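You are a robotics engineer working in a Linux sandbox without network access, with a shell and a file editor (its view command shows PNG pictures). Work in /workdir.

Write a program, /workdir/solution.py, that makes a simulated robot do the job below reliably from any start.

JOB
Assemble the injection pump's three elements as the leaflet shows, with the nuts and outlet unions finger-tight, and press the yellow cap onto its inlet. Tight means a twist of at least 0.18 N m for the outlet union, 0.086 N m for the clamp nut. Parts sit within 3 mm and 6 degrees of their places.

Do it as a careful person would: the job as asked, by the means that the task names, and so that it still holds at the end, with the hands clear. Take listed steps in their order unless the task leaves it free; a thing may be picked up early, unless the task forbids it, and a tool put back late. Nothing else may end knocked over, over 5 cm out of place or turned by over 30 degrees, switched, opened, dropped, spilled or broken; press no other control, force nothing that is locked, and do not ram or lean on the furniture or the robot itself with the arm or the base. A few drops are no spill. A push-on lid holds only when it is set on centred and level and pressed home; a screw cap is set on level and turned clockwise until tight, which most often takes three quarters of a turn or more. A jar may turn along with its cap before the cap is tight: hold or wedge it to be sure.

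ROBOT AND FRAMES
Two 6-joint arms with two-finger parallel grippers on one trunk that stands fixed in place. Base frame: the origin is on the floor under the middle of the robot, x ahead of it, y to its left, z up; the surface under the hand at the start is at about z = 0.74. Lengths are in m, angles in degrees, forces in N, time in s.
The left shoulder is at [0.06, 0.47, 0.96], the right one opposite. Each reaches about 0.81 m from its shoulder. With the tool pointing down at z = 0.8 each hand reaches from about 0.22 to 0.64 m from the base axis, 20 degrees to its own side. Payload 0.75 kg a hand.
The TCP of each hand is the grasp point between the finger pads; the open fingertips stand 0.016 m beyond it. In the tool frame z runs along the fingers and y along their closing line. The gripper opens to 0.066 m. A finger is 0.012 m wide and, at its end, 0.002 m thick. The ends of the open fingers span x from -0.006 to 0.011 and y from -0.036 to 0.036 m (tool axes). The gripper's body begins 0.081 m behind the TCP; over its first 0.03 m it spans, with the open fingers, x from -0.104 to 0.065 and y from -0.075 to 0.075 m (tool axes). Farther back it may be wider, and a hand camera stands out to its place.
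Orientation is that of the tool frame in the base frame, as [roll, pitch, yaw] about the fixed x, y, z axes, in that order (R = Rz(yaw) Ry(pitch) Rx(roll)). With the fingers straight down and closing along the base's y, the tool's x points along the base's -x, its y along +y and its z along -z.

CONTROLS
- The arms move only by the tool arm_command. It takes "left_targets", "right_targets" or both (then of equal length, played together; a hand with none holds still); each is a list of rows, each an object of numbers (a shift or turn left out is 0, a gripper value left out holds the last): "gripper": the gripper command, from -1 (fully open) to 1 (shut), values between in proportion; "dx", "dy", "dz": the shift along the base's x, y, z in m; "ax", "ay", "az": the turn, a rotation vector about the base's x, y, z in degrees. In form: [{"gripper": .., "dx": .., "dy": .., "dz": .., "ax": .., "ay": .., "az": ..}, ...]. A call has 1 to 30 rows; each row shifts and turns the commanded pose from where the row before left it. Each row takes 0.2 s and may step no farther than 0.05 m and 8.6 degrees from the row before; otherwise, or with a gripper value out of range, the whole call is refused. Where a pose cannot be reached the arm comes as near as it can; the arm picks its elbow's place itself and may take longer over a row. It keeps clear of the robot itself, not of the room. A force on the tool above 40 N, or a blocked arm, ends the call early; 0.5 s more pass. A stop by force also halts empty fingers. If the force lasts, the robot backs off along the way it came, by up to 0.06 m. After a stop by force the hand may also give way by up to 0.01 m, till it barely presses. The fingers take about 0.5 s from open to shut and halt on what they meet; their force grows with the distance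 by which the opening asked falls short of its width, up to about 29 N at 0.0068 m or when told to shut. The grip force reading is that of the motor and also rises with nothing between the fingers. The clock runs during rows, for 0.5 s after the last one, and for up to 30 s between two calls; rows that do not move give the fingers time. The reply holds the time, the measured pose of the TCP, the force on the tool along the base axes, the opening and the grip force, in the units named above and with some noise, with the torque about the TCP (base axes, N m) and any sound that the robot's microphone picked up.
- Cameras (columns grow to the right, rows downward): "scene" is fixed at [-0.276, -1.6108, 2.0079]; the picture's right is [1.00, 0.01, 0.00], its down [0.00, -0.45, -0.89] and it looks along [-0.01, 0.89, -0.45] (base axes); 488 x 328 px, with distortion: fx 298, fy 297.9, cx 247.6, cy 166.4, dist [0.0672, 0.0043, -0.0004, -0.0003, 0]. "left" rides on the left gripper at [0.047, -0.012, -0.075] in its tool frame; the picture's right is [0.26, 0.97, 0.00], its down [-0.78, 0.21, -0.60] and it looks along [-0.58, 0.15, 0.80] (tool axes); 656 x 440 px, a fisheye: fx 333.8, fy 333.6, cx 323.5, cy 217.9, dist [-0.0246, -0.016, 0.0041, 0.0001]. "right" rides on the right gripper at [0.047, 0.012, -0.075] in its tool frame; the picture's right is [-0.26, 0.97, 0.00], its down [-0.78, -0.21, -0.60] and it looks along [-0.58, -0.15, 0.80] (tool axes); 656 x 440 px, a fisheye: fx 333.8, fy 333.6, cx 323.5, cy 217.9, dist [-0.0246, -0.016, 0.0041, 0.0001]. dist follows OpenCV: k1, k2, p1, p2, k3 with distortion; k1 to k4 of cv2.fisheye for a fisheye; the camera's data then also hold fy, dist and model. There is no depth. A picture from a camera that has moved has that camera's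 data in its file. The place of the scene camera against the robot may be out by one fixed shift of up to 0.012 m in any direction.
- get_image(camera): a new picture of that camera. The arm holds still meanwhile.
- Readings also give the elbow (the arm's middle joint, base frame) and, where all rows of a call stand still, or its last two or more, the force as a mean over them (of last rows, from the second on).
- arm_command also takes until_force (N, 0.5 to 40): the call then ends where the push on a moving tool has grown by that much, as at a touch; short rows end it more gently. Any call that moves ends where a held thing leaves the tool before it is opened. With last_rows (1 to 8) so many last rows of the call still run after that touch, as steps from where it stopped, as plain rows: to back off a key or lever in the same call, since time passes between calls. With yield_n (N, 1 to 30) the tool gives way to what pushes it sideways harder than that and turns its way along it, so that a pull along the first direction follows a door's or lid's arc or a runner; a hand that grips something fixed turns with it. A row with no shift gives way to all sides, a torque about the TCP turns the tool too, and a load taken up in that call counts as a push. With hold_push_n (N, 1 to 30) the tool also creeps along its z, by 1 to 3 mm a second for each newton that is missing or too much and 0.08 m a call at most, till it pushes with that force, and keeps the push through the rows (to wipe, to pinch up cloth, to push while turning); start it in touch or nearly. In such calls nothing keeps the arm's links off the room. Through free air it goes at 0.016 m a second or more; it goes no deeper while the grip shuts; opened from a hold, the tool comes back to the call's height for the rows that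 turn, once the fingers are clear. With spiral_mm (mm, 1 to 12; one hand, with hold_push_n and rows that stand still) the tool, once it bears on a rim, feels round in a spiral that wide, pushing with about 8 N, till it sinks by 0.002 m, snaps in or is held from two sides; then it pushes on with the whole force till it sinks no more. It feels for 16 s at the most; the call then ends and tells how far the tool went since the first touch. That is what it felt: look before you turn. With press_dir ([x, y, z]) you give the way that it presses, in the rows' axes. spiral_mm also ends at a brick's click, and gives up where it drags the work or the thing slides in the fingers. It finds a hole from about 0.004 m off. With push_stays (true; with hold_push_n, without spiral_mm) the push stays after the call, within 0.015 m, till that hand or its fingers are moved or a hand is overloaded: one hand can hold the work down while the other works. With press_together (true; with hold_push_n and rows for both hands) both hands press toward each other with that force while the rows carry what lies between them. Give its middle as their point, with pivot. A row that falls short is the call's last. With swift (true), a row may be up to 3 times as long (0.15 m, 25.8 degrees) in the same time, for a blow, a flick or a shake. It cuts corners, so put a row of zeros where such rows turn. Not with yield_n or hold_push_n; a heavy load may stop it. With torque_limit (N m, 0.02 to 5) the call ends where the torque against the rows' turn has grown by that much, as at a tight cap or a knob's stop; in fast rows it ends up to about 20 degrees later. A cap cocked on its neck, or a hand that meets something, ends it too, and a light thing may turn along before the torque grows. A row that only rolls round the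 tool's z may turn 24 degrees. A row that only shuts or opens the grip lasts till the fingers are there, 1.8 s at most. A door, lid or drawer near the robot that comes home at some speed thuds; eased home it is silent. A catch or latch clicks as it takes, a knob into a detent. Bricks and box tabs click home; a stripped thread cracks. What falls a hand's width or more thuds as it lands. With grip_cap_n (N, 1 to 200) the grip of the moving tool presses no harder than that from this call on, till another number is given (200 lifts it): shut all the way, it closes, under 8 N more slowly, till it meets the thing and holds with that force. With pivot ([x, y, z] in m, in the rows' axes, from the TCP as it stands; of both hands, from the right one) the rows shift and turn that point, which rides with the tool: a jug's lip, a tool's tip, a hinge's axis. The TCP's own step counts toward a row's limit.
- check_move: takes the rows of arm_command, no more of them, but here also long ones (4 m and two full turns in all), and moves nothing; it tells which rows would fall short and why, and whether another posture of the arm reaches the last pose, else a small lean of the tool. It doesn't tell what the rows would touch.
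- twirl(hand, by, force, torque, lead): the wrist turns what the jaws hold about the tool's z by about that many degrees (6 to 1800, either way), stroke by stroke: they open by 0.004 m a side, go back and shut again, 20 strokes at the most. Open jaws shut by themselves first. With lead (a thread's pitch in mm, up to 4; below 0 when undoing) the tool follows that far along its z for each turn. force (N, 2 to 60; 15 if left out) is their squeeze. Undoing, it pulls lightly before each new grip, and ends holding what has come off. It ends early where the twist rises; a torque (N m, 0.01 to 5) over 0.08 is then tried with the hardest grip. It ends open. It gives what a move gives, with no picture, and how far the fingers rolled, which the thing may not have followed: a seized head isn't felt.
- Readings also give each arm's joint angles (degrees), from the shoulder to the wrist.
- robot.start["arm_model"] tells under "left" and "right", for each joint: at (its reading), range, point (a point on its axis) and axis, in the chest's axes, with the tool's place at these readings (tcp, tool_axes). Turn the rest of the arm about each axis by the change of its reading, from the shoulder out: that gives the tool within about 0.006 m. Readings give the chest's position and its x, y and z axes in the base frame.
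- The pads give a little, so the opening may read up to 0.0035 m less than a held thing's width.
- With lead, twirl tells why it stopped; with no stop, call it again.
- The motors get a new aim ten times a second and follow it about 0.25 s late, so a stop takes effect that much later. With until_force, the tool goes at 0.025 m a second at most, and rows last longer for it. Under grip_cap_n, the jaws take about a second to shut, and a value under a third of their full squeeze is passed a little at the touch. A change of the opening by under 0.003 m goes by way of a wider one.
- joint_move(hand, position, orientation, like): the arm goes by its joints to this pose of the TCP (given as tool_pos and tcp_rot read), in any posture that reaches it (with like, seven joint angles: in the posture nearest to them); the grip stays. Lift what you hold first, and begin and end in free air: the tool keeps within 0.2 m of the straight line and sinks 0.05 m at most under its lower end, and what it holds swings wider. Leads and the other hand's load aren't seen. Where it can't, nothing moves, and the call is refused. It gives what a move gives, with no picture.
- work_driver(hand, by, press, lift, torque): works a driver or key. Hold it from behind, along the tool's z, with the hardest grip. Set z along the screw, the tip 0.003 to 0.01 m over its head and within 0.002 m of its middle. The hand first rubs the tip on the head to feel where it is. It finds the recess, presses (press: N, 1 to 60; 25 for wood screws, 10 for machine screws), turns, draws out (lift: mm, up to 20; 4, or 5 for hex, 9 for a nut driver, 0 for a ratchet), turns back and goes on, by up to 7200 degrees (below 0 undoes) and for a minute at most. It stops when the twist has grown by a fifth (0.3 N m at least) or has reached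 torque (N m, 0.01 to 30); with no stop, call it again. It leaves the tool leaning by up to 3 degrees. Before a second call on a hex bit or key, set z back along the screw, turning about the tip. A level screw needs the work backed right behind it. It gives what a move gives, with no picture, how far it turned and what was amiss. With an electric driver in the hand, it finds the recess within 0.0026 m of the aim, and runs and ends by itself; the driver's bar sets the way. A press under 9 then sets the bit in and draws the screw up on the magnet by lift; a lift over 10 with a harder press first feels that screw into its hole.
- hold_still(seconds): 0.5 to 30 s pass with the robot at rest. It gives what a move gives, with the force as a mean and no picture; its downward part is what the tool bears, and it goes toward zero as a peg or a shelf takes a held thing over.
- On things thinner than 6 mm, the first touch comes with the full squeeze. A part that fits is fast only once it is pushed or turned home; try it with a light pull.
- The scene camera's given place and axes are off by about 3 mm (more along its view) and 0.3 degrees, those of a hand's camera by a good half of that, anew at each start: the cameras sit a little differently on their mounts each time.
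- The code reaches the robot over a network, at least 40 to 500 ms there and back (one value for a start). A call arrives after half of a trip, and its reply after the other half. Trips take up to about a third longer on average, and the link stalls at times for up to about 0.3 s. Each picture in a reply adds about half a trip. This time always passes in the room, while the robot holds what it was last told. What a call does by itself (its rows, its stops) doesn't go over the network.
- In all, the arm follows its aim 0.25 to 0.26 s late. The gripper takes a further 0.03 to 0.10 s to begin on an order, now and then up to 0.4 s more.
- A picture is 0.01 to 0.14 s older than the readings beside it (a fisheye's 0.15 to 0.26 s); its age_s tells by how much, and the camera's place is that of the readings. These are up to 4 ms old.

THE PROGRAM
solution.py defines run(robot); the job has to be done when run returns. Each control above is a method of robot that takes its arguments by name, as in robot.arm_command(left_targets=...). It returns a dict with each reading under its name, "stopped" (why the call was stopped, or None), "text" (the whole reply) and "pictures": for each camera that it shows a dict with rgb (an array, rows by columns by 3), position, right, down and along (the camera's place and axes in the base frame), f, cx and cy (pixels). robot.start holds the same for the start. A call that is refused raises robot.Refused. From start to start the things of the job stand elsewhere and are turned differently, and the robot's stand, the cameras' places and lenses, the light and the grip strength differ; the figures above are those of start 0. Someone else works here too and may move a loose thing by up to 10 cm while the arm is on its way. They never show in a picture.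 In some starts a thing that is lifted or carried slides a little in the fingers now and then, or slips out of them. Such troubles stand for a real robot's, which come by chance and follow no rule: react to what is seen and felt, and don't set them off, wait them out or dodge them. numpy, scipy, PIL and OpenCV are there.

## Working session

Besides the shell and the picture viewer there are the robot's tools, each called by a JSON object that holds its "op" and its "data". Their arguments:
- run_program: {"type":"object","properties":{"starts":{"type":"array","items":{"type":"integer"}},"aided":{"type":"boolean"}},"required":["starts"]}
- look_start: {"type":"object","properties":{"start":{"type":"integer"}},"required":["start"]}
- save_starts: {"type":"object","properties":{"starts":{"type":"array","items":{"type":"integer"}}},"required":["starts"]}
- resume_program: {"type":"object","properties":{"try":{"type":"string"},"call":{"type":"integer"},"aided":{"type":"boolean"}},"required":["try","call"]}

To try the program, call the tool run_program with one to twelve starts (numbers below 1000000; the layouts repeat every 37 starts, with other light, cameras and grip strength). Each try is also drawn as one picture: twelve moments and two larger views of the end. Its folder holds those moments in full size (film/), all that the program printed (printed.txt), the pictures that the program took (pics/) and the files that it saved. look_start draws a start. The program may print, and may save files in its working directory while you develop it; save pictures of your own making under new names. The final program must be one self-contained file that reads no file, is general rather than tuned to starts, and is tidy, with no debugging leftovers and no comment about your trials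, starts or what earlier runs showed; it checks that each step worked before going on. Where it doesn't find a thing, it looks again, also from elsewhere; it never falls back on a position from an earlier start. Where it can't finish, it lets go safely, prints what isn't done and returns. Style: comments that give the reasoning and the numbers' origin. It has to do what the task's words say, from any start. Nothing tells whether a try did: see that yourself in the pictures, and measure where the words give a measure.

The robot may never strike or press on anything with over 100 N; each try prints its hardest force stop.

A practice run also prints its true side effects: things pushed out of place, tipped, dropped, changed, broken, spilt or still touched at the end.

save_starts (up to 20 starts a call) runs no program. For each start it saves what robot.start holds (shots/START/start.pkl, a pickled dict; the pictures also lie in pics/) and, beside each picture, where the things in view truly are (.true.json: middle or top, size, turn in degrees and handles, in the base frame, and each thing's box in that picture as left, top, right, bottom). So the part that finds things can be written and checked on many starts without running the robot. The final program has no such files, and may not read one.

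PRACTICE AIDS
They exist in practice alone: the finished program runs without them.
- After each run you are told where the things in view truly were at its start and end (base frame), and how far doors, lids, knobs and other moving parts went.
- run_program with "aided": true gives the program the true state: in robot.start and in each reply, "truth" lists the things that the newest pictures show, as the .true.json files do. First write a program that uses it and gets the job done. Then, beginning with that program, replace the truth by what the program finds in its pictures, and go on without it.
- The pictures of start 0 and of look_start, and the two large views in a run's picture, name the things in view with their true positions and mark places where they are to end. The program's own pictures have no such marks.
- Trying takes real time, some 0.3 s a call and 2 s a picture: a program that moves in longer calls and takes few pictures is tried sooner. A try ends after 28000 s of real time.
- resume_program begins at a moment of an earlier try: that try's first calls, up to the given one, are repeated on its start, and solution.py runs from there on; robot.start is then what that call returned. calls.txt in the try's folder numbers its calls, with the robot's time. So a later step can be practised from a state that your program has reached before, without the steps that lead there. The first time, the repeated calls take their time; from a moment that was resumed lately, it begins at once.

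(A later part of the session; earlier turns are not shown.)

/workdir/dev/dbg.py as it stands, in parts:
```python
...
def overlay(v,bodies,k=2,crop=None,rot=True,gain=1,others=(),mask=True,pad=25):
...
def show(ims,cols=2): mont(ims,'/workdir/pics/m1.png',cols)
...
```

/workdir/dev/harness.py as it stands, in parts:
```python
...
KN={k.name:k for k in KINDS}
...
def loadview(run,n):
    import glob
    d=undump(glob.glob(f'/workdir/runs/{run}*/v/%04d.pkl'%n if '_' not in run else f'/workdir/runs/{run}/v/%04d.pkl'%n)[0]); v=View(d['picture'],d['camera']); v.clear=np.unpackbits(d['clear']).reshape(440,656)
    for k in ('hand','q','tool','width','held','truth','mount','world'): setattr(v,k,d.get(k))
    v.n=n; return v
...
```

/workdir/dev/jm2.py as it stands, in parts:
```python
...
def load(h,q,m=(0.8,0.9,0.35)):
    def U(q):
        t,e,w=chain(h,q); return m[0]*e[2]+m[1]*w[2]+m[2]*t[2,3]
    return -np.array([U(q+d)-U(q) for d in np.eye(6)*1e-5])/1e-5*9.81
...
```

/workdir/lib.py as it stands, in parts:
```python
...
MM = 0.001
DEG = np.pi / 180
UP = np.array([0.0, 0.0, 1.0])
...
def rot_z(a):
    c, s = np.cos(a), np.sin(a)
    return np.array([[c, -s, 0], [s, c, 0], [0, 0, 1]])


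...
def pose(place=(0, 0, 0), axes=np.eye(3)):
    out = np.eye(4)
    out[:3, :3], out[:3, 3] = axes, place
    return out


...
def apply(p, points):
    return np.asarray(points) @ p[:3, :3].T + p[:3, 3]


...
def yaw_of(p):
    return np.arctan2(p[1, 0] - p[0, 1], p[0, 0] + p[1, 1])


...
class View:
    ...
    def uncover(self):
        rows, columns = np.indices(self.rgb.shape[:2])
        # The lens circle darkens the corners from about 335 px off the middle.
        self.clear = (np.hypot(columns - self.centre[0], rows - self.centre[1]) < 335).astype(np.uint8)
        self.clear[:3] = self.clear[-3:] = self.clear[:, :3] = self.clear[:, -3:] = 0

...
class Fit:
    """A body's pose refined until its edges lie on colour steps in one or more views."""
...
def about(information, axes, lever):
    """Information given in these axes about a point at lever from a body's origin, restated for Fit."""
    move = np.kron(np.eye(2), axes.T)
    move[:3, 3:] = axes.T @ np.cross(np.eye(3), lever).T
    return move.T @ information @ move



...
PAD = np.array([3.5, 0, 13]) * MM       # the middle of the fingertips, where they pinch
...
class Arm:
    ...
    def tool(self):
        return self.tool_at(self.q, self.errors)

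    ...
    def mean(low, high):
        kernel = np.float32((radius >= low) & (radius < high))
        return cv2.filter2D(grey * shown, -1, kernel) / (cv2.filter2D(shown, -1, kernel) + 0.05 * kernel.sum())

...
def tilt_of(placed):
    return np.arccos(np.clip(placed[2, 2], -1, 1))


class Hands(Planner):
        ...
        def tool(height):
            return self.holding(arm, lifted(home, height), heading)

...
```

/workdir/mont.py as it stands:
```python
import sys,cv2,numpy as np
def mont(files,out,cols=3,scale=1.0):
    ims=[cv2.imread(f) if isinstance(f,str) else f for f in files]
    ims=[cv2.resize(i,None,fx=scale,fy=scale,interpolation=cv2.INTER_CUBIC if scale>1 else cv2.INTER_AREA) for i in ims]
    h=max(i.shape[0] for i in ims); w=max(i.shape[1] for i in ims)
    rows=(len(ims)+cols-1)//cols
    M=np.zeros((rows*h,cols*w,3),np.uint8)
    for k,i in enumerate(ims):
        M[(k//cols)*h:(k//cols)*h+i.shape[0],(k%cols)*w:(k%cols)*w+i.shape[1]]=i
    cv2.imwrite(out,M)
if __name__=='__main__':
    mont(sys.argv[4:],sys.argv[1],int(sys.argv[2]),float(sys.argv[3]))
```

```bash
cd /workdir; cat dev/harness.py; cat dev/mock.py; cat dev/t46.py; df -h /workdir; du -sh runs
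```

```text
import sys; sys.path[:0]=['/workdir','/workdir/dev']
import pickle,time,io,os,json,traceback
import lib
from lib import *
np.set_printoptions(precision=2,suppress=True,linewidth=170)
U6=np.repeat([1000,1/DEG],3)
TRUE_PUMP=np.array([0.565,0.030,0.863])
class Tap:
    """logs every call; pictures go to separate files"""
    cur=None
    def __init__(s,robot,n=0):
        s._r=robot; s.start=robot.start; s.Refused=robot.Refused; s.log=[]; s.t0=time.time(); s.state=robot.start; s.n=n; s.truth={}; s.wait=0; s.pics=0; Tap.cur=s
    def __getattr__(s,name):
        f=getattr(s._r,name)
        def g(**k):
            t=time.time()
            try: r=f(**k)
            except s.Refused as e: s.n+=1; note('REFUSED',name,str(e)[:200]); raise
            s.n+=1; s.wait+=time.time()-t
            if 'left_tool_pos' in r: s.state=r
            if name=='get_image': s.last=r; s.pics+=1
            if r.get('heard') or r.get('stopped') or any('reach' in a for a in r): note('!!',name,r.get('heard'),r.get('stopped'),[a for a in r if 'reach' in a])
            s.log.append((s.n,name,{a:(b if not a.endswith('targets') else np.array([list(x.values()) for x in b],np.float32)) for a,b in k.items()},{a:b for a,b in r.items() if a not in('pictures','text') or (a=='text' and r.get('stopped'))},time.time()-t)); return r
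        return g
    def save(s): pickle.dump(s.log,open('log.pkl','wb')); print('wall %.0f (robot %.0f) cpu %.0f calls %d pics %d'%(time.time()-s.t0,s.wait,time.process_time(),s.n,s.pics))
KN={k.name:k for k in KINDS}
def pid(o):
    if isinstance(o,Tap): return 'robot'
    if isinstance(o,Kind): return 'kind:'+o.name
    for k in KINDS:
        if o is k.holder: return 'hold:'+k.name
class P(pickle.Pickler): persistent_id=staticmethod(pid)
def dump(o,f):
    with open(f,'wb') as h: P(h).dump(o)
def undump(f,robot=None):
    u=pickle.Unpickler(open(f,'rb')); u.persistent_load=lambda p: robot if p=='robot' else KN[p[5:]] if p[:4]=='kind' else KN[p[5:]].holder; return u.load()
def checkpoint(job,name,R): dump((R.n,job),'ck_%s.pkl'%name); note('== ck',name,'call',R.n,'t',R.state.get('t'),'wall',int(time.time()-R.t0))
def resume(robot,name=None):
    """finds the newest checkpoint of this start whose readings match robot.start"""
    import glob
    if not robot.start.get('t'): return Tap(robot),None,None
    st=os.getcwd().split('_')[-1]; best=None
    for f in sorted(glob.glob('/workdir/runs/*_%s/ck_%s.pkl'%(st,name or '*')),key=os.path.getmtime,reverse=True)[:300]:
        R=Tap(robot)
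        try: n,job=undump(f,R)
        except Exception as e: continue
        rep=max((a.reply for a in job.arms.values()),key=lambda r:r['t'])
        d=max(np.abs(np.array(rep[h+'_tool_pos'])-robot.start[h+'_tool_pos']).max() for h in HANDS)*1000+abs(rep['t']-robot.start['t'])/max(10,0.03*rep['t'])
        if best is None or d<best[0]-0.3: best=(d,f,R,n,job)
    if best is None or best[0]>8: raise SystemExit('no checkpoint for t=%s %s'%(robot.start['t'],best and best[:2]))
    d,f,R,n,job=best; R.n=n; Tap.cur=R; print('resumed from',f[14:],'%.1f'%d)
    job.__class__=Job
    class Z: start=pickle.load(open('/workdir/shots/0/start.pkl','rb'))
    for k,v in Job(Z).__dict__.items(): job.__dict__.setdefault(k,v)
    for a in job.arms.values():
        for k,v in Arm(Z,a.hand).__dict__.items(): a.__dict__.setdefault(k,v)
        a.read(robot.start); a.aim=None; a.trim=np.zeros(6)
    return R,job,os.path.basename(f)[3:-4]
_look=Arm.look
def look(self):
    v=_look(self); R=self.robot
    if isinstance(R,Tap):
        v.n=R.n; v.truth=R.last.get('truth'); J=getattr(Tap,'job',None)
        os.makedirs('v',exist_ok=True); dump(dict(hand=self.hand,picture=v.picture,camera=v.camera,clear=np.packbits(v.clear),q=v.q,tool=self.tool,width=self.width,held=self.held,truth=v.truth,mount=self.mount,
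            world=J and (J.pump,J.loose,J.built,J.racks)),'v/%04d.pkl'%R.n)
    return v
Arm.look=look
def loadview(run,n):
    import glob
    d=undump(glob.glob(f'/workdir/runs/{run}*/v/%04d.pkl'%n if '_' not in run else f'/workdir/runs/{run}/v/%04d.pkl'%n)[0]); v=View(d['picture'],d['camera']); v.clear=np.unpackbits(d['clear']).reshape(440,656)
    for k in ('hand','q','tool','width','held','truth','mount','world'): setattr(v,k,d.get(k))
    v.n=n; return v
def viewlist(run):
    import glob
    return sorted(int(os.path.basename(f)[:4]) for f in glob.glob(f'/workdir/runs/{run}*/v/*.pkl' if '_' not in run else f'/workdir/runs/{run}/v/*.pkl'))
def truth(v,name):
    T=v.reply.get('truth') if isinstance(v,Arm) else getattr(v,'truth',None)
    return [(t['centre'],t['yaw'],t.get('tilt'),t['foot_top_z']) for t in (T or []) if name.split()[-1] in t['name'].split()[-1]]
def fmt(x): return ('%.2f'%x if abs(x)>0.07 or x==0 else '%.4f'%x) if isinstance(x,float) else '['+' '.join('%.1f'%y for y in x.round(1)+0)+']' if isinstance(x,np.ndarray) else str(x)
OUT=[None]
def note(*w):
    line='%s '%(Tap.cur.n if Tap.cur else '')+' '.join(map(fmt,w))
    if OUT[0]: OUT[0].write(line+'\n'); OUT[0].flush()
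    else: print(line)
def Truth(v,kind,placed,B):
    """true centre minus that of this pose (mm, pump axes); true yaw, tilt; true foot height over the pump's top"""
    T=truth(v,kind.name)
    if not T: return 'T-'
    q=apply(inverse(B.pump),apply(placed,kind.height/2*UP))+TRUE_PUMP
    t=min(T,key=lambda t:np.linalg.norm(np.array(t[0])-q)); d=(np.array(t[0])-q)*1000
    return 'T%s y%d t%s z%d'%(fmt(d),t[1],t[2],round((t[3][0]-TRUE_PUMP[2])*1000)) if np.linalg.norm(d)<130 else 'T--'
def note_trouble(B):
    note('TROUBLE',traceback.format_exc().strip().split('\n')[-1][:200],[l.split(' in ')[-1] for l in traceback.format_exc().split('\n') if 'File' in l])
    if Tap.cur: checkpoint(B,'trouble%d'%Tap.cur.n,Tap.cur)
lib.note=note; lib.U6=U6; lib.Truth=Truth; lib.note_trouble=note_trouble
def full(robot,only=None):
    """the whole job, going on after failures"""
    OUT[0]=open('notes.txt','w'); R,B,name=resume(robot); failed=[]
    try:
        if B is None:
            Tap.job=B=Job(R); B.todo=list(range(len(PLACES))); B.survey(); B.hunt(B.focus); note('missing',[k.name for k in B.missing()]); checkpoint(B,'survey',R)
        Tap.job=B
        if not hasattr(B,'todo'): B.todo=list(range(len(B.built),len(PLACES)))
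        if name and name.startswith('trouble'): B.clear_hands(); B.hunt(B.focus)
        while B.todo:
            k=B.todo[0]; place=PLACES[k]
            if (only is None or k in only) and not any(f.kind is PLATE and place.kind is NUT or np.allclose(f.pose[:2,3],place.pose[:2,3]) and f.kind is not PLATE and place.kind is not PLATE for f in failed):
                note('-----',place.name)
                try: B.mount(place)
                except Exception as e:
                    print('FAILED',place.name,repr(e)[:150]); note('FAILED',traceback.format_exc()); failed.append(place)
                    if not any(p.kind is place.kind for p in B.loose): place.kind.count-=1
                    try: B.clear_hands()
                    except Exception as e: note('FAILED to clear',repr(e))
                    if len(failed)>3: break
            B.todo.pop(0); checkpoint(B,'p%02d'%k,R)
        for a in B.arms.values(): B.park(a)
        print('built',len(B.built))
    finally: R.save()
_search=Bench.search
def search(self,views):
    import fcntl
    with open('/tmp/search%d.lock'%(os.getpid()%3),'w') as f:
        fcntl.flock(f,fcntl.LOCK_EX); return _search(self,views)
Bench.search=search
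# kinematic dry run of the job's logic on stored layouts
import sys; sys.path[:0]=['/workdir','/workdir/dev']
from harness import *
import harness,glob
class Robot:
    class Refused(Exception): pass
    def __init__(s,n):
        s.start=pickle.load(open(f'/workdir/shots/{n}/start.pkl','rb')); s.r=dict(s.start); s.cmd={h:forward(h,read_joints(s.start,h)) for h in HANDS}; s.kind=None; s.calls=0; s.least=1
    def go(s,h):
        q=backward(h,s.cmd[h]); assert q is not None,'unreachable'
        a=s.job.arms[h]; sag,band=a.statics(q); q=q+sag-a.trim; q=np.clip(a.q,q-band,q+band); T=forward(h,q); s.r=dict(s.r,stopped=None)
        s.r.update({h+'_tool_pos':list(T[:3,3]),h+'_tcp_rot':list(Rotation.from_matrix(T[:3,:3]).as_euler('xyz',degrees=True)),h+'_joint angles':list(np.insert(q/DEG,2,0))}); return s.r
    def joint_move(s,hand,position,orientation,like):
        s.calls+=1; s.cmd[hand]=pose(position,Rotation.from_euler('xyz',orientation,degrees=True).as_matrix()); return s.go(hand)
    def arm_command(s,**k):
        s.calls+=1; h=[x for x in HANDS if x+'_targets' in k][0]; assert 0<len(k[h+'_targets'])<=30
        for r in k[h+'_targets']:
            d=np.array([r[x] for x in 'dx dy dz ax ay az'.split()]); assert np.linalg.norm(d[:3])<0.05*(3 if k.get('swift') else 1) and np.linalg.norm(d[3:])<8.6*(3 if k.get('swift') else 1),d
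            s.cmd[h]=nudge(s.cmd[h],d*np.repeat([1,DEG],3))
        w=(1-r['gripper'])/2*FULL_OPENING
        s.r[h+'_grip_width']=w if w>1e-4 else s.kind.width+np.random.uniform(-1,0.5)*MM
        r=s.go(h); r['heard']='snap' if 'hold_push_n' in k else ''; return r
class FakeFit:
    def __init__(s,views,prisms,start,*a,**k): s.pose=start; s.match=0.7; s.count=200
    def sure(s,*a): return True
lib.Fit=FakeFit
def look(self): self.rest(); return None
Arm.look=look
_fetch=Hands.fetch
def fetch(self,plan):
    plan.arm.robot.kind=plan.part.kind; print(' %s%s:%.1f/%.0f'%(plan.arm.hand[0],plan.part.kind.name.split()[-1][:3],plan.merit,plan.lean/DEG),end=''); return _fetch(self,plan)
Hands.fetch=fetch
def layout(n):
    th={}
    if n<10:
        for t in pickle.load(open(f'/workdir/dev/sv{n}.pkl','rb'))[2]: th[t['name'],tuple(t['centre'])]=t
    else:
        for f in glob.glob(f'/workdir/shots/{n}/pics/*.true.json'):
            J=json.load(open(f))
            for t in (J if isinstance(J,list) else J['things']): th[t['name'],tuple(t['centre'])]=t
    return list(th.values())
def make(n):
    R=Robot(n); B=R.job=Job(R); rs=np.random.RandomState(n); sh=np.r_[rs.uniform(-10,10,2)*MM,0]
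    B.calibration.pump=pose(TRUE_PUMP+sh)
    for t in layout(n):
        K=[k for k in KINDS if k.name.split()[-1]==t['name'].split()[-1]]
        if K:
            K=K[0]; p=Part(K,pose(np.r_[t['centre'][:2],t['foot_top_z'][0]]+sh,rot_z((t['yaw']+90)*DEG))); B.loose.append(p)
            if K.holder: B.racks.append((K.holder,p.pose))
    return R,B
if __name__=='__main__':
  for n in map(int,sys.argv[1:]):
    harness.OUT[0]=open('/tmp/mock%d.txt'%n,'w'); R,B=make(n); t=time.time(); print('\n#',n,[(k.name,c) for k,c in B.missing().items()],end='')
    B.hunt=lambda *a:None
    for place in PLACES:
        if any(p.kind is place.kind for p in B.loose):
            try: B.mount(place); print(' |',end='')
            except Trouble as e: print('FAIL',e)
    print(' calls',R.calls,'%.0fs'%(time.time()-t))
# dataset of held-part views near the pump, with true centres
import sys; sys.path[:0]=['/workdir','/workdir/dev']
from harness import *
import glob
D=[]
for s in range(1,13):
    for f in sorted(glob.glob(f'runs/038_start{s}/v/*.pkl')):
        d=undump(f); n=int(f[-8:-4])
        if not d['held'] or not d['world'] or n>1800: continue
        k=d['held'].kind; pump,loose,built,racks=d['world']
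        if k is PLATE: continue
        T=[t for t in d['truth'] or [] if k.name.split()[-1] in t['name'].split()[-1]]
        E=d['tool']@d['held'].pose; exp=apply(E,k.height/2*UP)
        if not T or tilt_of(E)>3*DEG: continue
        v=loadview(f'038_start{s}',n); near=exp[2]>0.86
        if near:
            A=PUMP+[p.moved(b.pose,plain=b.kind not in (BARREL,SEAT)) for b in built for p in b.kind.shape]
            fit=Fit([v],A,pump,firm(1.5*MM,0.15*DEG),[(k.shape,E)],reaches=(6,4,3,2)); pump=fit.pose
        cs=[apply(pump,np.array(t['centre'])-TRUE_PUMP) for t in T]; i=int(np.argmin([np.linalg.norm(c-exp) for c in cs]))
        if np.linalg.norm(cs[i]-exp)>0.012 or (T[i].get('tilt') or 0)>3: continue
        D.append((s,n,k.name,near,cs[i],E))
pickle.dump(D,open('dev/held.pkl','wb'))
print(collections.Counter((d[2],bool(d[3])) for d in D))
Filesystem      Size  Used Avail Use% Mounted on
/dev/vda        252G  8.9G   73G  11% /
7.1G	runs
```

View /workdir/start0/pics/000_scene.png

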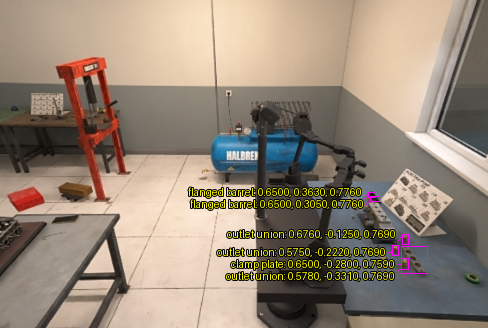

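```bash
cd /workdir; cat dev/dbg.py dev/vs.py dev/dims.py dev/t32.py dev/stats.py; ls runs | tail -30; cat runs/038_start1/printed.txt | head; ls runs/038_start1
```

```text
import sys; sys.path[:0]=['/workdir','/workdir/dev']
from lib import *
from mont import mont
import pickle,glob
np.set_printoptions(precision=2,suppress=True,linewidth=170)
U6=np.repeat([1000,1/DEG],3)
def given(p):
    R=np.array([p['right'],p['down'],p['along']]).T; U,_,V=np.linalg.svd(R); return pose(p['position'],U@V)
def mkview(h,p,st,cam,shift=np.zeros(3),margin=4):
    v=View(p,cam); M=inverse(forward(h,read_joints(st,h)))@given(p); M[:3,3]+=shift
    for hull in finger_hulls(st[h+'_grip_width']): v.cover(apply(inverse(M),hull),margin)
    return v
def overlay(v,bodies,k=2,crop=None,rot=True,gain=1,others=(),mask=True,pad=25):
    im=np.float32(v.rgb[:,:,::-1]); im=(255*(im/255)**(1/gain)).astype(np.uint8)
    pts=[edge_rows(v,pr,T,others)[1] for pr,T in bodies]
    if crop=='auto':
        a=np.vstack(pts) if sum(map(len,pts)) else np.array([[300,200.]]); lo=np.maximum(a.min(0)-pad,0).astype(int); hi=np.minimum(a.max(0)+pad,[656,440]).astype(int); crop=(*lo,*hi)
    x0,y0,x1,y1=crop or (0,0,656,440)
    o=cv2.resize(im[y0:y1,x0:x1],None,fx=k,fy=k,interpolation=cv2.INTER_CUBIC)
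    if mask:
        m=cv2.resize(v.clear[y0:y1,x0:x1],o.shape[1::-1],interpolation=cv2.INTER_NEAREST); o[cv2.morphologyEx(m,cv2.MORPH_GRADIENT,np.ones((2,2)))>0]=(255,255,0)
    for c,p in zip([(0,0,255),(0,255,0),(255,0,255),(0,255,255)]*9,pts):
        for u in p: cv2.circle(o,tuple(np.round(((u-[x0,y0]+0.5)*k-0.5)*16).astype(int)),12,c,-1,cv2.LINE_AA,4)
    return cv2.rotate(o,cv2.ROTATE_180) if rot else o
def show(ims,cols=2): mont(ims,'/workdir/pics/m1.png',cols)
def planeview(v,T,axes,ra,rb,at,ppm=4,gain=1,step=10):
    """resample on plane of body frame T: axes=(i,j) horizontal, vertical axis idx; ra, rb ranges in mm (start,end); at: third coordinate"""
    a=np.linspace(ra[0],ra[1],int(abs(ra[1]-ra[0])*ppm),endpoint=False); b=np.linspace(rb[0],rb[1],int(abs(rb[1]-rb[0])*ppm),endpoint=False)
    X=np.full((len(b),len(a),3),at*MM); X[...,axes[0]]=a[None]*MM; X[...,axes[1]]=b[:,None]*MM
    u=v.project(apply(T,X)).astype(np.float32); o=cv2.remap(v.rgb[:,:,::-1].copy(),u[...,0],u[...,1],cv2.INTER_CUBIC)
    o=(255*(np.clip(o,0,255)/255.)**(1/gain)).astype(np.uint8)
    ta=[t for t in range(-1000,1000,step) if min(ra)<t<max(ra)]; tb=[t for t in range(-1000,1000,step) if min(rb)<t<max(rb)]
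    for y in tb:
        cv2.putText(o,str(y),(0,int(abs(y-rb[0])*ppm)+4),0,0.35,(0,0,255))
        for x in ta: cv2.circle(o,(int(abs(x-ra[0])*ppm),int(abs(y-rb[0])*ppm)),1 if step*ppm>25 else 0,(0,0,255) if x and y else (0,255,0),-1)
    for x in ta[::1 if step*ppm>30 else 2]: cv2.putText(o,str(x),(int(abs(x-ra[0])*ppm)-8,10),0,0.35,(0,0,255))
    return o
SH0={0:{'left':np.array([3.1,-.5,-2.9])*MM,'right':np.array([3,2.4,-.7])*MM},1:{'left':np.array([-.6,2.6,-.2])*MM,'right':np.array([-1.9,1.9,2.3])*MM}}
def sfm(n):
    P,M,*_=pickle.load(open(f'/workdir/dev/sfm{n}.pkl','rb')); T,X=pickle.load(open(f'/workdir/dev/pose{n}.pkl','rb'))
    return P,[mkview(p[0],p[1],p[2],pose(*t),SH0[n][p[0]],3) if p[0] in HANDS and p[2] is not None else None for p,t in zip(P,T)],X
# usage: vs.py run [n ...] : pictures of a run, upright, cropped round the fingers
import sys; sys.path[:0]=['/workdir','/workdir/dev']
from harness import *
from dbg import *
run=sys.argv[1]; a=sys.argv[2:]; crop=(180,60,520,360); k=1.5; cols=3
if 'full' in a: a.remove('full'); crop=None; k=1; cols=2
if 'big' in a: a.remove('big'); k=2.3; cols=2
ns=[int(x) for x in a] or viewlist(run); ims=[]
for n in ns:
    v=loadview(run,n); c=crop and (crop if v.hand=='left' else (656-crop[2],crop[1],656-crop[0],crop[3]))
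    o=overlay(v,[],k,c,mask=False,gain=1.3); cv2.putText(o,str(n),(5,18),0,0.6,(0,255,255),2); ims.append(o)
show(ims,cols); print(ns)
from dbg import *
from scipy.spatial import cKDTree
def dimfit(model,par,sig,groups,reaches=(5,4,3,2,2,2),pic_sig=(0.3*MM,0.05*DEG),verbose=True):
    """groups: list of dict(views, pose, prior(6x6), others); per-view pose deviations too. returns par"""
    names=list(par); x=np.array([par[k] for k in names],float); x0=x.copy(); n=len(x)
    sg=np.array([sig.get(k,sig.get('*')) if k in sig or '*' in sig else 1.5 for k in names],float)
    for g in groups: g.setdefault('dev',[np.zeros(6) for v in g['views']]); g.setdefault('p0',g['pose']); g.setdefault('bleed',[0.]*len(g['views']))
    for reach in reaches:
        M=model(**dict(zip(names,x))); Ms=[model(**dict(zip(names,x+1e-3*np.eye(n)[k]))) for k in range(n)]
        data=[]
        for gi,g in enumerate(groups):
            for vi,v in enumerate(g['views']):
                T=nudge(g['pose'],g['dev'][vi]); pts,pix,nor=edge_rows(v,M,T,g.get('others',()))
                if len(pts)<8: continue
                R=pixel_rates(v,pts,nor,T[:3,3]); eye=apply(inverse(T),v.camera[:3,3]); sp=3.0*np.linalg.norm(eye)/v.focal[0]
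                D=np.zeros((len(pts),n))
                for k in range(n):
                    a=apply(T,np.vstack([p[0] for pr in Ms[k] for p in pr.edges(eye,sp)])); d,j=cKDTree(a).query(pts)
                    D[:,k]=((a[j]-pts)*R[:,:3]).sum(1)/1e-3*(d<5e-6)
                data.append((gi,vi,R,D,*v.steps(pix,nor,reach)))
        G=len(groups); N=n+6*G+7*len(data); st=np.zeros(N)
        for spread in np.geomspace(0.6*reach,max(0.55,0.2*reach),5):
            H=np.zeros((N,N)); b=np.zeros(N); H[range(n),range(n)]=1/sg**2; b[:n]=(x0-x)/sg**2; ms=[]
            for gi,g in enumerate(groups):
                s=slice(n+6*gi,n+6*gi+6); H[s,s]+=g['prior']; b[s]-=g['prior']@gap(g['pose'],g['p0'])
            for k,(gi,vi,R,D,off,con,side) in enumerate(data):
                g=groups[gi]; o=n+6*G+7*k; idx=np.r_[0:n,n+6*gi:n+6*gi+6,o:o+7]
                mis=off+st[o+6]*side-(np.c_[D,R,R]@st[idx[:-1]])[:,None]; w=firmness(con)/(1+(mis/spread)**2)**2; be=np.arange(len(R)),w.argmax(1)
                A=np.c_[D,R,R,-side[be]]; H[np.ix_(idx,idx)]+=A.T@(A*w[be][:,None]); b[idx]+=A.T@(w[be]*off[be])
                W=firm(*pic_sig); H[o:o+6,o:o+6]+=W; b[o:o+6]-=W@g['dev'][vi]; H[o+6,o+6]+=1/0.3**2
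                ms.append((firmness(con)*np.exp(-0.5*(mis/0.8)**2)).max(1).mean())
            st=np.linalg.solve(H,b)
        x+=st[:n]
        for gi,g in enumerate(groups): g['pose']=nudge(g['pose'],st[n+6*gi:n+6*gi+6])
        for k,(gi,vi,*_) in enumerate(data): groups[gi]['dev'][vi]=groups[gi]['dev'][vi]+st[n+6*G+7*k:n+6*G+7*k+6]
    sd=np.sqrt(np.diag(np.linalg.inv(H)))[:n]
    if verbose: print(' '.join('%s=%.2f(%.2f)'%t for t in zip(names,x,sd)),'| match %.3f bleed %.2f views %d'%(np.mean(ms),np.mean(st[n+6*G+6::7]),len(data)))
    return dict(zip(names,x))
import resource,time
from sv import *
print('base',resource.getrusage(0).ru_maxrss//1024)
for n in range(10):
    V,P,th,E=loadv(n); t=time.time(); S=Scan(V,P); F=[S.find(k,k.count) for k in KINDS]
    err=[min([np.linalg.norm(apply(inverse(P),p.pose[:3,3])[:2]+[0.565,0.03]-t_['centre'][:2]) for t_ in th if t_['name'].split()[-1]==p.kind.name.split()[-1]]) for f in F for p in f]
    print(n,len(V),[len(f) for f in F],'%.1f'%(max(err)*1000),'%.1fs'%(time.time()-t),resource.getrusage(0).ru_maxrss//1024); del S,V
import sys,re,collections,glob
import numpy as np
np.set_printoptions(precision=1,suppress=True)
S=collections.defaultdict(list); E=collections.defaultdict(list); H=collections.defaultdict(list)
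for f in sorted(glob.glob('/workdir/runs/%s*/notes.txt'%sys.argv[1])):
    txt=open(f).read().split('----- ')[1:]
    for blk in txt:
        kind=blk.split('\n')[0].split(' at y')[0]; L=blk.split('\n')
        cut=[i for i,l in enumerate(L) if 'TROUBLE' in l or ' ~ ' in l]; L=L[:cut[0]] if cut else L
        if not any('  at ' in l for l in L): continue
        S[kind].append(sum('rubbed' in l for l in L))
        i=[k for k,l in enumerate(L) if '  at ' in l][0]
        ih=[l for l in L[:i] if 'in hand' in l or 'watched' in l][-1]; fe=[l for l in L[:i] if 'fetch' in l][-1].split()
        m=re.search(r'T\[(.*?)\]',ih)
        if m:
            d=np.array(m.group(1).split(),float); h=np.radians(float(fe[-1]) or -40); E[kind].append([d[0]*np.cos(h)+d[1]*np.sin(h),-d[0]*np.sin(h)+d[1]*np.cos(h),d[2]])
        H[kind].append(sum('hone' in l for l in L))
for k in S: print(k,len(S[k]),'rubs',dict(sorted(collections.Counter(S[k]).items())),'true-fit along/across/z',np.mean(E[k],0),np.std(E[k],0),'hones %.1f'%np.mean(H[k]))
021_start2
021_start3
022_start0
023_start0
024_start0
025_start0
026_start0
027_start0
028_start0
029_start0
030_start0
031_start0
032_start0
033_start0
034_start0
035_start0
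036_start0
037_start0
038_start1
038_start10
038_start11
038_start12
038_start2
038_start3
038_start4
038_start5
038_start6
038_start7
038_start8
038_start9
clamp nut at y = -90 mm: stopped in row 15 (right hand): the held thing left the tool; the commanded pose is now the measured one
clamp nut at y = -90 mm: stopped in row 9 (right hand): the force on the tool passed its limit at 40 N (the readings are from after the stop); the commanded pose is now the measured one
clamp nut at y = -90 mm: the clamp nut is no longer where it was
clamp nut at y = -90 mm: no clamp nut was found
clamp nut at y = -90 mm: no clamp nut was found
FAILED clamp nut at y = -90 mm Trouble('the clamp nut at y = -90 mm could not be fitted')
clamp nut at y = 90 mm: no clamp nut was found
clamp nut at y = 90 mm: no clamp nut was found
clamp nut at y = 90 mm: no clamp nut was found
clamp nut at y = 90 mm: no clamp nut was found
calls.txt
ck_p00.pkl
ck_p01.pkl
ck_p02.pkl
ck_p03.pkl
ck_p04.pkl
ck_p05.pkl
ck_p06.pkl
ck_p07.pkl
ck_p08.pkl
ck_p09.pkl
ck_p10.pkl
ck_p11.pkl
ck_p12.pkl
ck_p13.pkl
ck_p14.pkl
ck_p15.pkl
ck_p16.pkl
ck_survey.pkl
ck_trouble1030.pkl
ck_trouble1106.pkl
ck_trouble1189.pkl
ck_trouble1203.pkl
ck_trouble1222.pkl
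ck_trouble1241.pkl
ck_trouble1260.pkl
ck_trouble1565.pkl
ck_trouble1566.pkl
ck_trouble1669.pkl
ck_trouble1748.pkl
ck_trouble1828.pkl
ck_trouble281.pkl
ck_trouble493.pkl
ck_trouble575.pkl
ck_trouble650.pkl
ck_trouble726.pkl
ck_trouble802.pkl
ck_trouble878.pkl
ck_trouble954.pkl
film
film.png
log.pkl
notes.txt
pics
printed.txt
solution.py
v
```

```bash
cd /workdir; cat > dev/t47.py <<'EOF'
# in-hand variants on stored views
import sys; sys.path[:0]=['/workdir','/workdir/dev']
from harness import *
D=pickle.load(open('dev/held.pkl','rb'))
def prior_for(tool,expected,sig=(1*MM,0.25*MM,1.5*MM,1*DEG,2*DEG,2*DEG)):
    across,pad=tool[:3,1],apply(tool,PAD); axes=np.c_[np.cross(across,expected[:3,2]),across,expected[:3,2]]
    return about(np.diag(1/np.array(sig)**2),axes,pad-expected[:3,3]),axes
def views(kind,near=None,step=1):
    for s,n,k,nr,c,E in [d for d in D if d[2].endswith(kind) and (near is None or d[3]==near)][::step]:
        yield loadview(f'038_start{s}',n),KN[k],nr,c,E,s
if __name__=='__main__':
  for kind in sys.argv[1:]:
    R=collections.defaultdict(list)
    for v,K,nr,c,E,s in views(kind):
        pr,ax=prior_for(v.tool,E)
        for name in ('mask','nomask'):
            if name=='nomask': v.uncover()
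            f=Fit([v],K.shape,E,pr,reaches=(6,4,3,2,2))
            R[name,bool(nr)].append([*((c-apply(f.pose,K.height/2*UP))@ax/MM),tilt_of(f.pose)/DEG,f.match,f.count])
        R['exp',bool(nr)].append([*((c-apply(E,K.height/2*UP))@ax/MM),0,0,0])
    for k in sorted(R): print(kind,k,len(R[k]),np.mean(R[k],0),np.std(R[k],0),'minmatch %.2f'%np.min(R[k],0)[4])
EOF
python3 dev/t47.py barrel nut seat valve spring union cap
```

```text
barrel ('exp', False) 35 [ 1.34  0.16 -0.36  0.    0.    0.  ] [1.29 0.58 1.25 0.   0.   0.  ] minmatch 0.00
barrel ('exp', True) 35 [-0.21  0.06  0.34  0.    0.    0.  ] [0.49 0.29 0.72 0.   0.   0.  ] minmatch 0.00
barrel ('mask', False) 35 [  0.61  -0.02  -0.51   1.14   0.68 299.34] [ 1.18  0.52  1.24  0.54  0.04 21.58] minmatch 0.61
barrel ('mask', True) 35 [ -0.29   0.04   0.44   0.4    0.62 299.46] [ 0.5   0.29  0.68  0.34  0.08 21.83] minmatch 0.26
barrel ('nomask', False) 35 [  0.64  -0.02  -0.52   1.13   0.65 360.09] [ 1.16  0.52  1.24  0.55  0.04 22.38] minmatch 0.56
barrel ('nomask', True) 35 [ -0.29   0.03   0.43   0.37   0.59 359.31] [ 0.5   0.29  0.67  0.33  0.07 22.07] minmatch 0.26
nut ('exp', False) 27 [-0.41  0.26 -0.14  0.    0.    0.  ] [1.11 0.8  0.78 0.   0.   0.  ] minmatch 0.00
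nut ('exp', True) 21 [-1.31 -0.19  1.16  0.    0.    0.  ] [0.69 0.32 0.91 0.   0.   0.  ] minmatch 0.00
nut ('mask', False) 27 [ -0.57   0.28  -0.27   0.76   0.67 161.07] [ 0.89  0.8   0.86  0.44  0.06 10.18] minmatch 0.44
nut ('mask', True) 21 [ -1.29  -0.17   1.18   0.62   0.7  167.  ] [0.8  0.34 1.   0.59 0.07 8.65] minmatch 0.42
nut ('nomask', False) 27 [ -0.62   0.33  -0.23   0.87   0.66 227.  ] [0.84 0.83 0.88 0.42 0.06 5.36] minmatch 0.47
nut ('nomask', True) 21 [ -1.22  -0.13   1.11   0.58   0.71 228.24] [0.74 0.34 0.98 0.44 0.07 4.99] minmatch 0.45
seat ('exp', False) 35 [ 0.26  0.02 -0.56  0.    0.    0.  ] [1.3  0.84 0.87 0.   0.   0.  ] minmatch 0.00
seat ('exp', True) 35 [-0.62 -0.16 -0.03  0.    0.    0.  ] [0.56 0.32 0.61 0.   0.   0.  ] minmatch 0.00
seat ('mask', False) 35 [ -0.04  -0.15  -0.95   0.78   0.7  187.57] [0.91 0.84 0.75 0.35 0.1  8.68] minmatch 0.33
seat ('mask', True) 35 [ -0.32  -0.14  -0.07   0.43   0.75 188.31] [0.47 0.33 0.59 0.31 0.05 8.7 ] minmatch 0.62
seat ('nomask', False) 35 [ -0.09  -0.17  -0.92   0.79   0.69 230.77] [0.9  0.83 0.79 0.37 0.1  7.21] minmatch 0.33
seat ('nomask', True) 35 [ -0.35  -0.15  -0.06   0.43   0.74 231.51] [0.49 0.33 0.59 0.31 0.05 7.14] minmatch 0.62
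valve ('exp', False) 34 [0.35 0.17 0.17 0.   0.   0.  ] [1.14 0.9  0.81 0.   0.   0.  ] minmatch 0.00
valve ('exp', True) 30 [-0.35  0.13  0.64  0.    0.    0.  ] [0.76 0.38 0.65 0.   0.   0.  ] minmatch 0.00
valve ('mask', False) 34 [ 0.31  0.09 -0.05  0.8   0.58 78.35] [1.08 0.9  0.64 0.5  0.08 3.84] minmatch 0.35
valve ('mask', True) 30 [-0.29  0.08  0.66  0.76  0.55 77.8 ] [0.75 0.38 0.69 0.39 0.05 3.99] minmatch 0.37
valve ('nomask', False) 34 [  0.34   0.06  -0.06   0.9    0.55 116.74] [0.99 0.9  0.75 0.46 0.07 3.58] minmatch 0.37
valve ('nomask', True) 30 [ -0.29   0.05   0.62   0.9    0.55 116.43] [0.74 0.39 0.67 0.47 0.04 3.55] minmatch 0.43
spring ('exp', False) 26 [-0.64  0.11  0.73  0.    0.    0.  ] [1.4  0.47 0.95 0.   0.   0.  ] minmatch 0.00
spring ('exp', True) 23 [-1.64  0.21  0.2   0.    0.    0.  ] [1.18 0.51 0.87 0.   0.   0.  ] minmatch 0.00
spring ('mask', False) 26 [-0.99  0.25  0.63  1.26  0.55 80.27] [1.49 0.47 1.11 0.66 0.16 5.3 ] minmatch 0.26
spring ('mask', True) 23 [-1.99  0.33  0.49  0.62  0.7  79.  ] [1.09 0.5  0.8  0.4  0.06 4.21] minmatch 0.57
spring ('nomask', False) 26 [ -0.96   0.28   0.64   1.41   0.5  126.27] [1.37 0.49 1.09 0.78 0.11 3.33] minmatch 0.26
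spring ('nomask', True) 23 [ -2.07   0.34   0.55   0.75   0.63 125.61] [1.04 0.51 0.78 0.46 0.05 3.12] minmatch 0.49
union ('exp', False) 87 [-0.72 -0.02 -0.2   0.    0.    0.  ] [0.96 0.76 0.88 0.   0.   0.  ] minmatch 0.00
union ('exp', True) 71 [-0.26  0.14  0.03  0.    0.    0.  ] [0.62 0.38 0.63 0.   0.   0.  ] minmatch 0.00
union ('mask', False) 87 [ -0.8   -0.02  -0.41   0.74   0.56 318.37] [ 1.06  0.77  0.82  0.67  0.07 21.93] minmatch 0.31
union ('mask', True) 71 [ -0.18   0.16  -0.07   0.87   0.53 334.37] [ 0.66  0.38  0.67  0.76  0.05 11.59] minmatch 0.43
union ('nomask', False) 87 [ -0.7   -0.01  -0.47   0.64   0.58 376.74] [ 0.91  0.76  0.82  0.58  0.07 22.53] minmatch 0.32
union ('nomask', True) 71 [ -0.14   0.11  -0.13   1.04   0.56 391.06] [ 0.59  0.37  0.62  0.86  0.04 17.33] minmatch 0.45
cap ('exp', False) 3 [-0.17  0.13  0.63  0.    0.    0.  ] [1.53 0.36 0.77 0.   0.   0.  ] minmatch 0.00
cap ('exp', True) 1 [-0.71 -0.05  1.35  0.    0.    0.  ] [0. 0. 0. 0. 0. 0.] minmatch 0.00
cap ('mask', False) 3 [-0.72  0.03  0.22  0.51  0.76 74.  ] [1.04 0.28 0.95 0.35 0.06 0.82] minmatch 0.69
cap ('mask', True) 1 [-0.56 -0.04  1.28  1.1   0.68 74.  ] [0. 0. 0. 0. 0. 0.] minmatch 0.68
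cap ('nomask', False) 3 [ -0.56  -0.01   0.09   0.69   0.63 129.67] [1.11 0.29 0.87 0.37 0.06 0.94] minmatch 0.57
cap ('nomask', True) 1 [ -0.32  -0.12   1.02   0.9    0.58 133.  ] [0. 0. 0. 0. 0. 0.] minmatch 0.58
```

```bash
cd /workdir; cat > dev/t48.py <<'EOF'
from t47 import *
from dbg import overlay,show
ims=[]
for kind in sys.argv[1:]:
  for v,K,nr,c,E,s in list(views(kind,True,4))[:6]:
    T=pose(c-K.height/2*UP,rot_z(yaw_of(E))); v.uncover()
    o=overlay(v,[(K.shape,T)],4,'auto',gain=1.5,pad=22,mask=False); ims.append(cv2.resize(o,(330,400)))
show(ims,6)
EOF
cd dev; sed -i "s#open('dev/held.pkl'#open('/workdir/dev/held.pkl'#" t47.py; python3 t48.py spring valve nut
```

```text
(no output)
```

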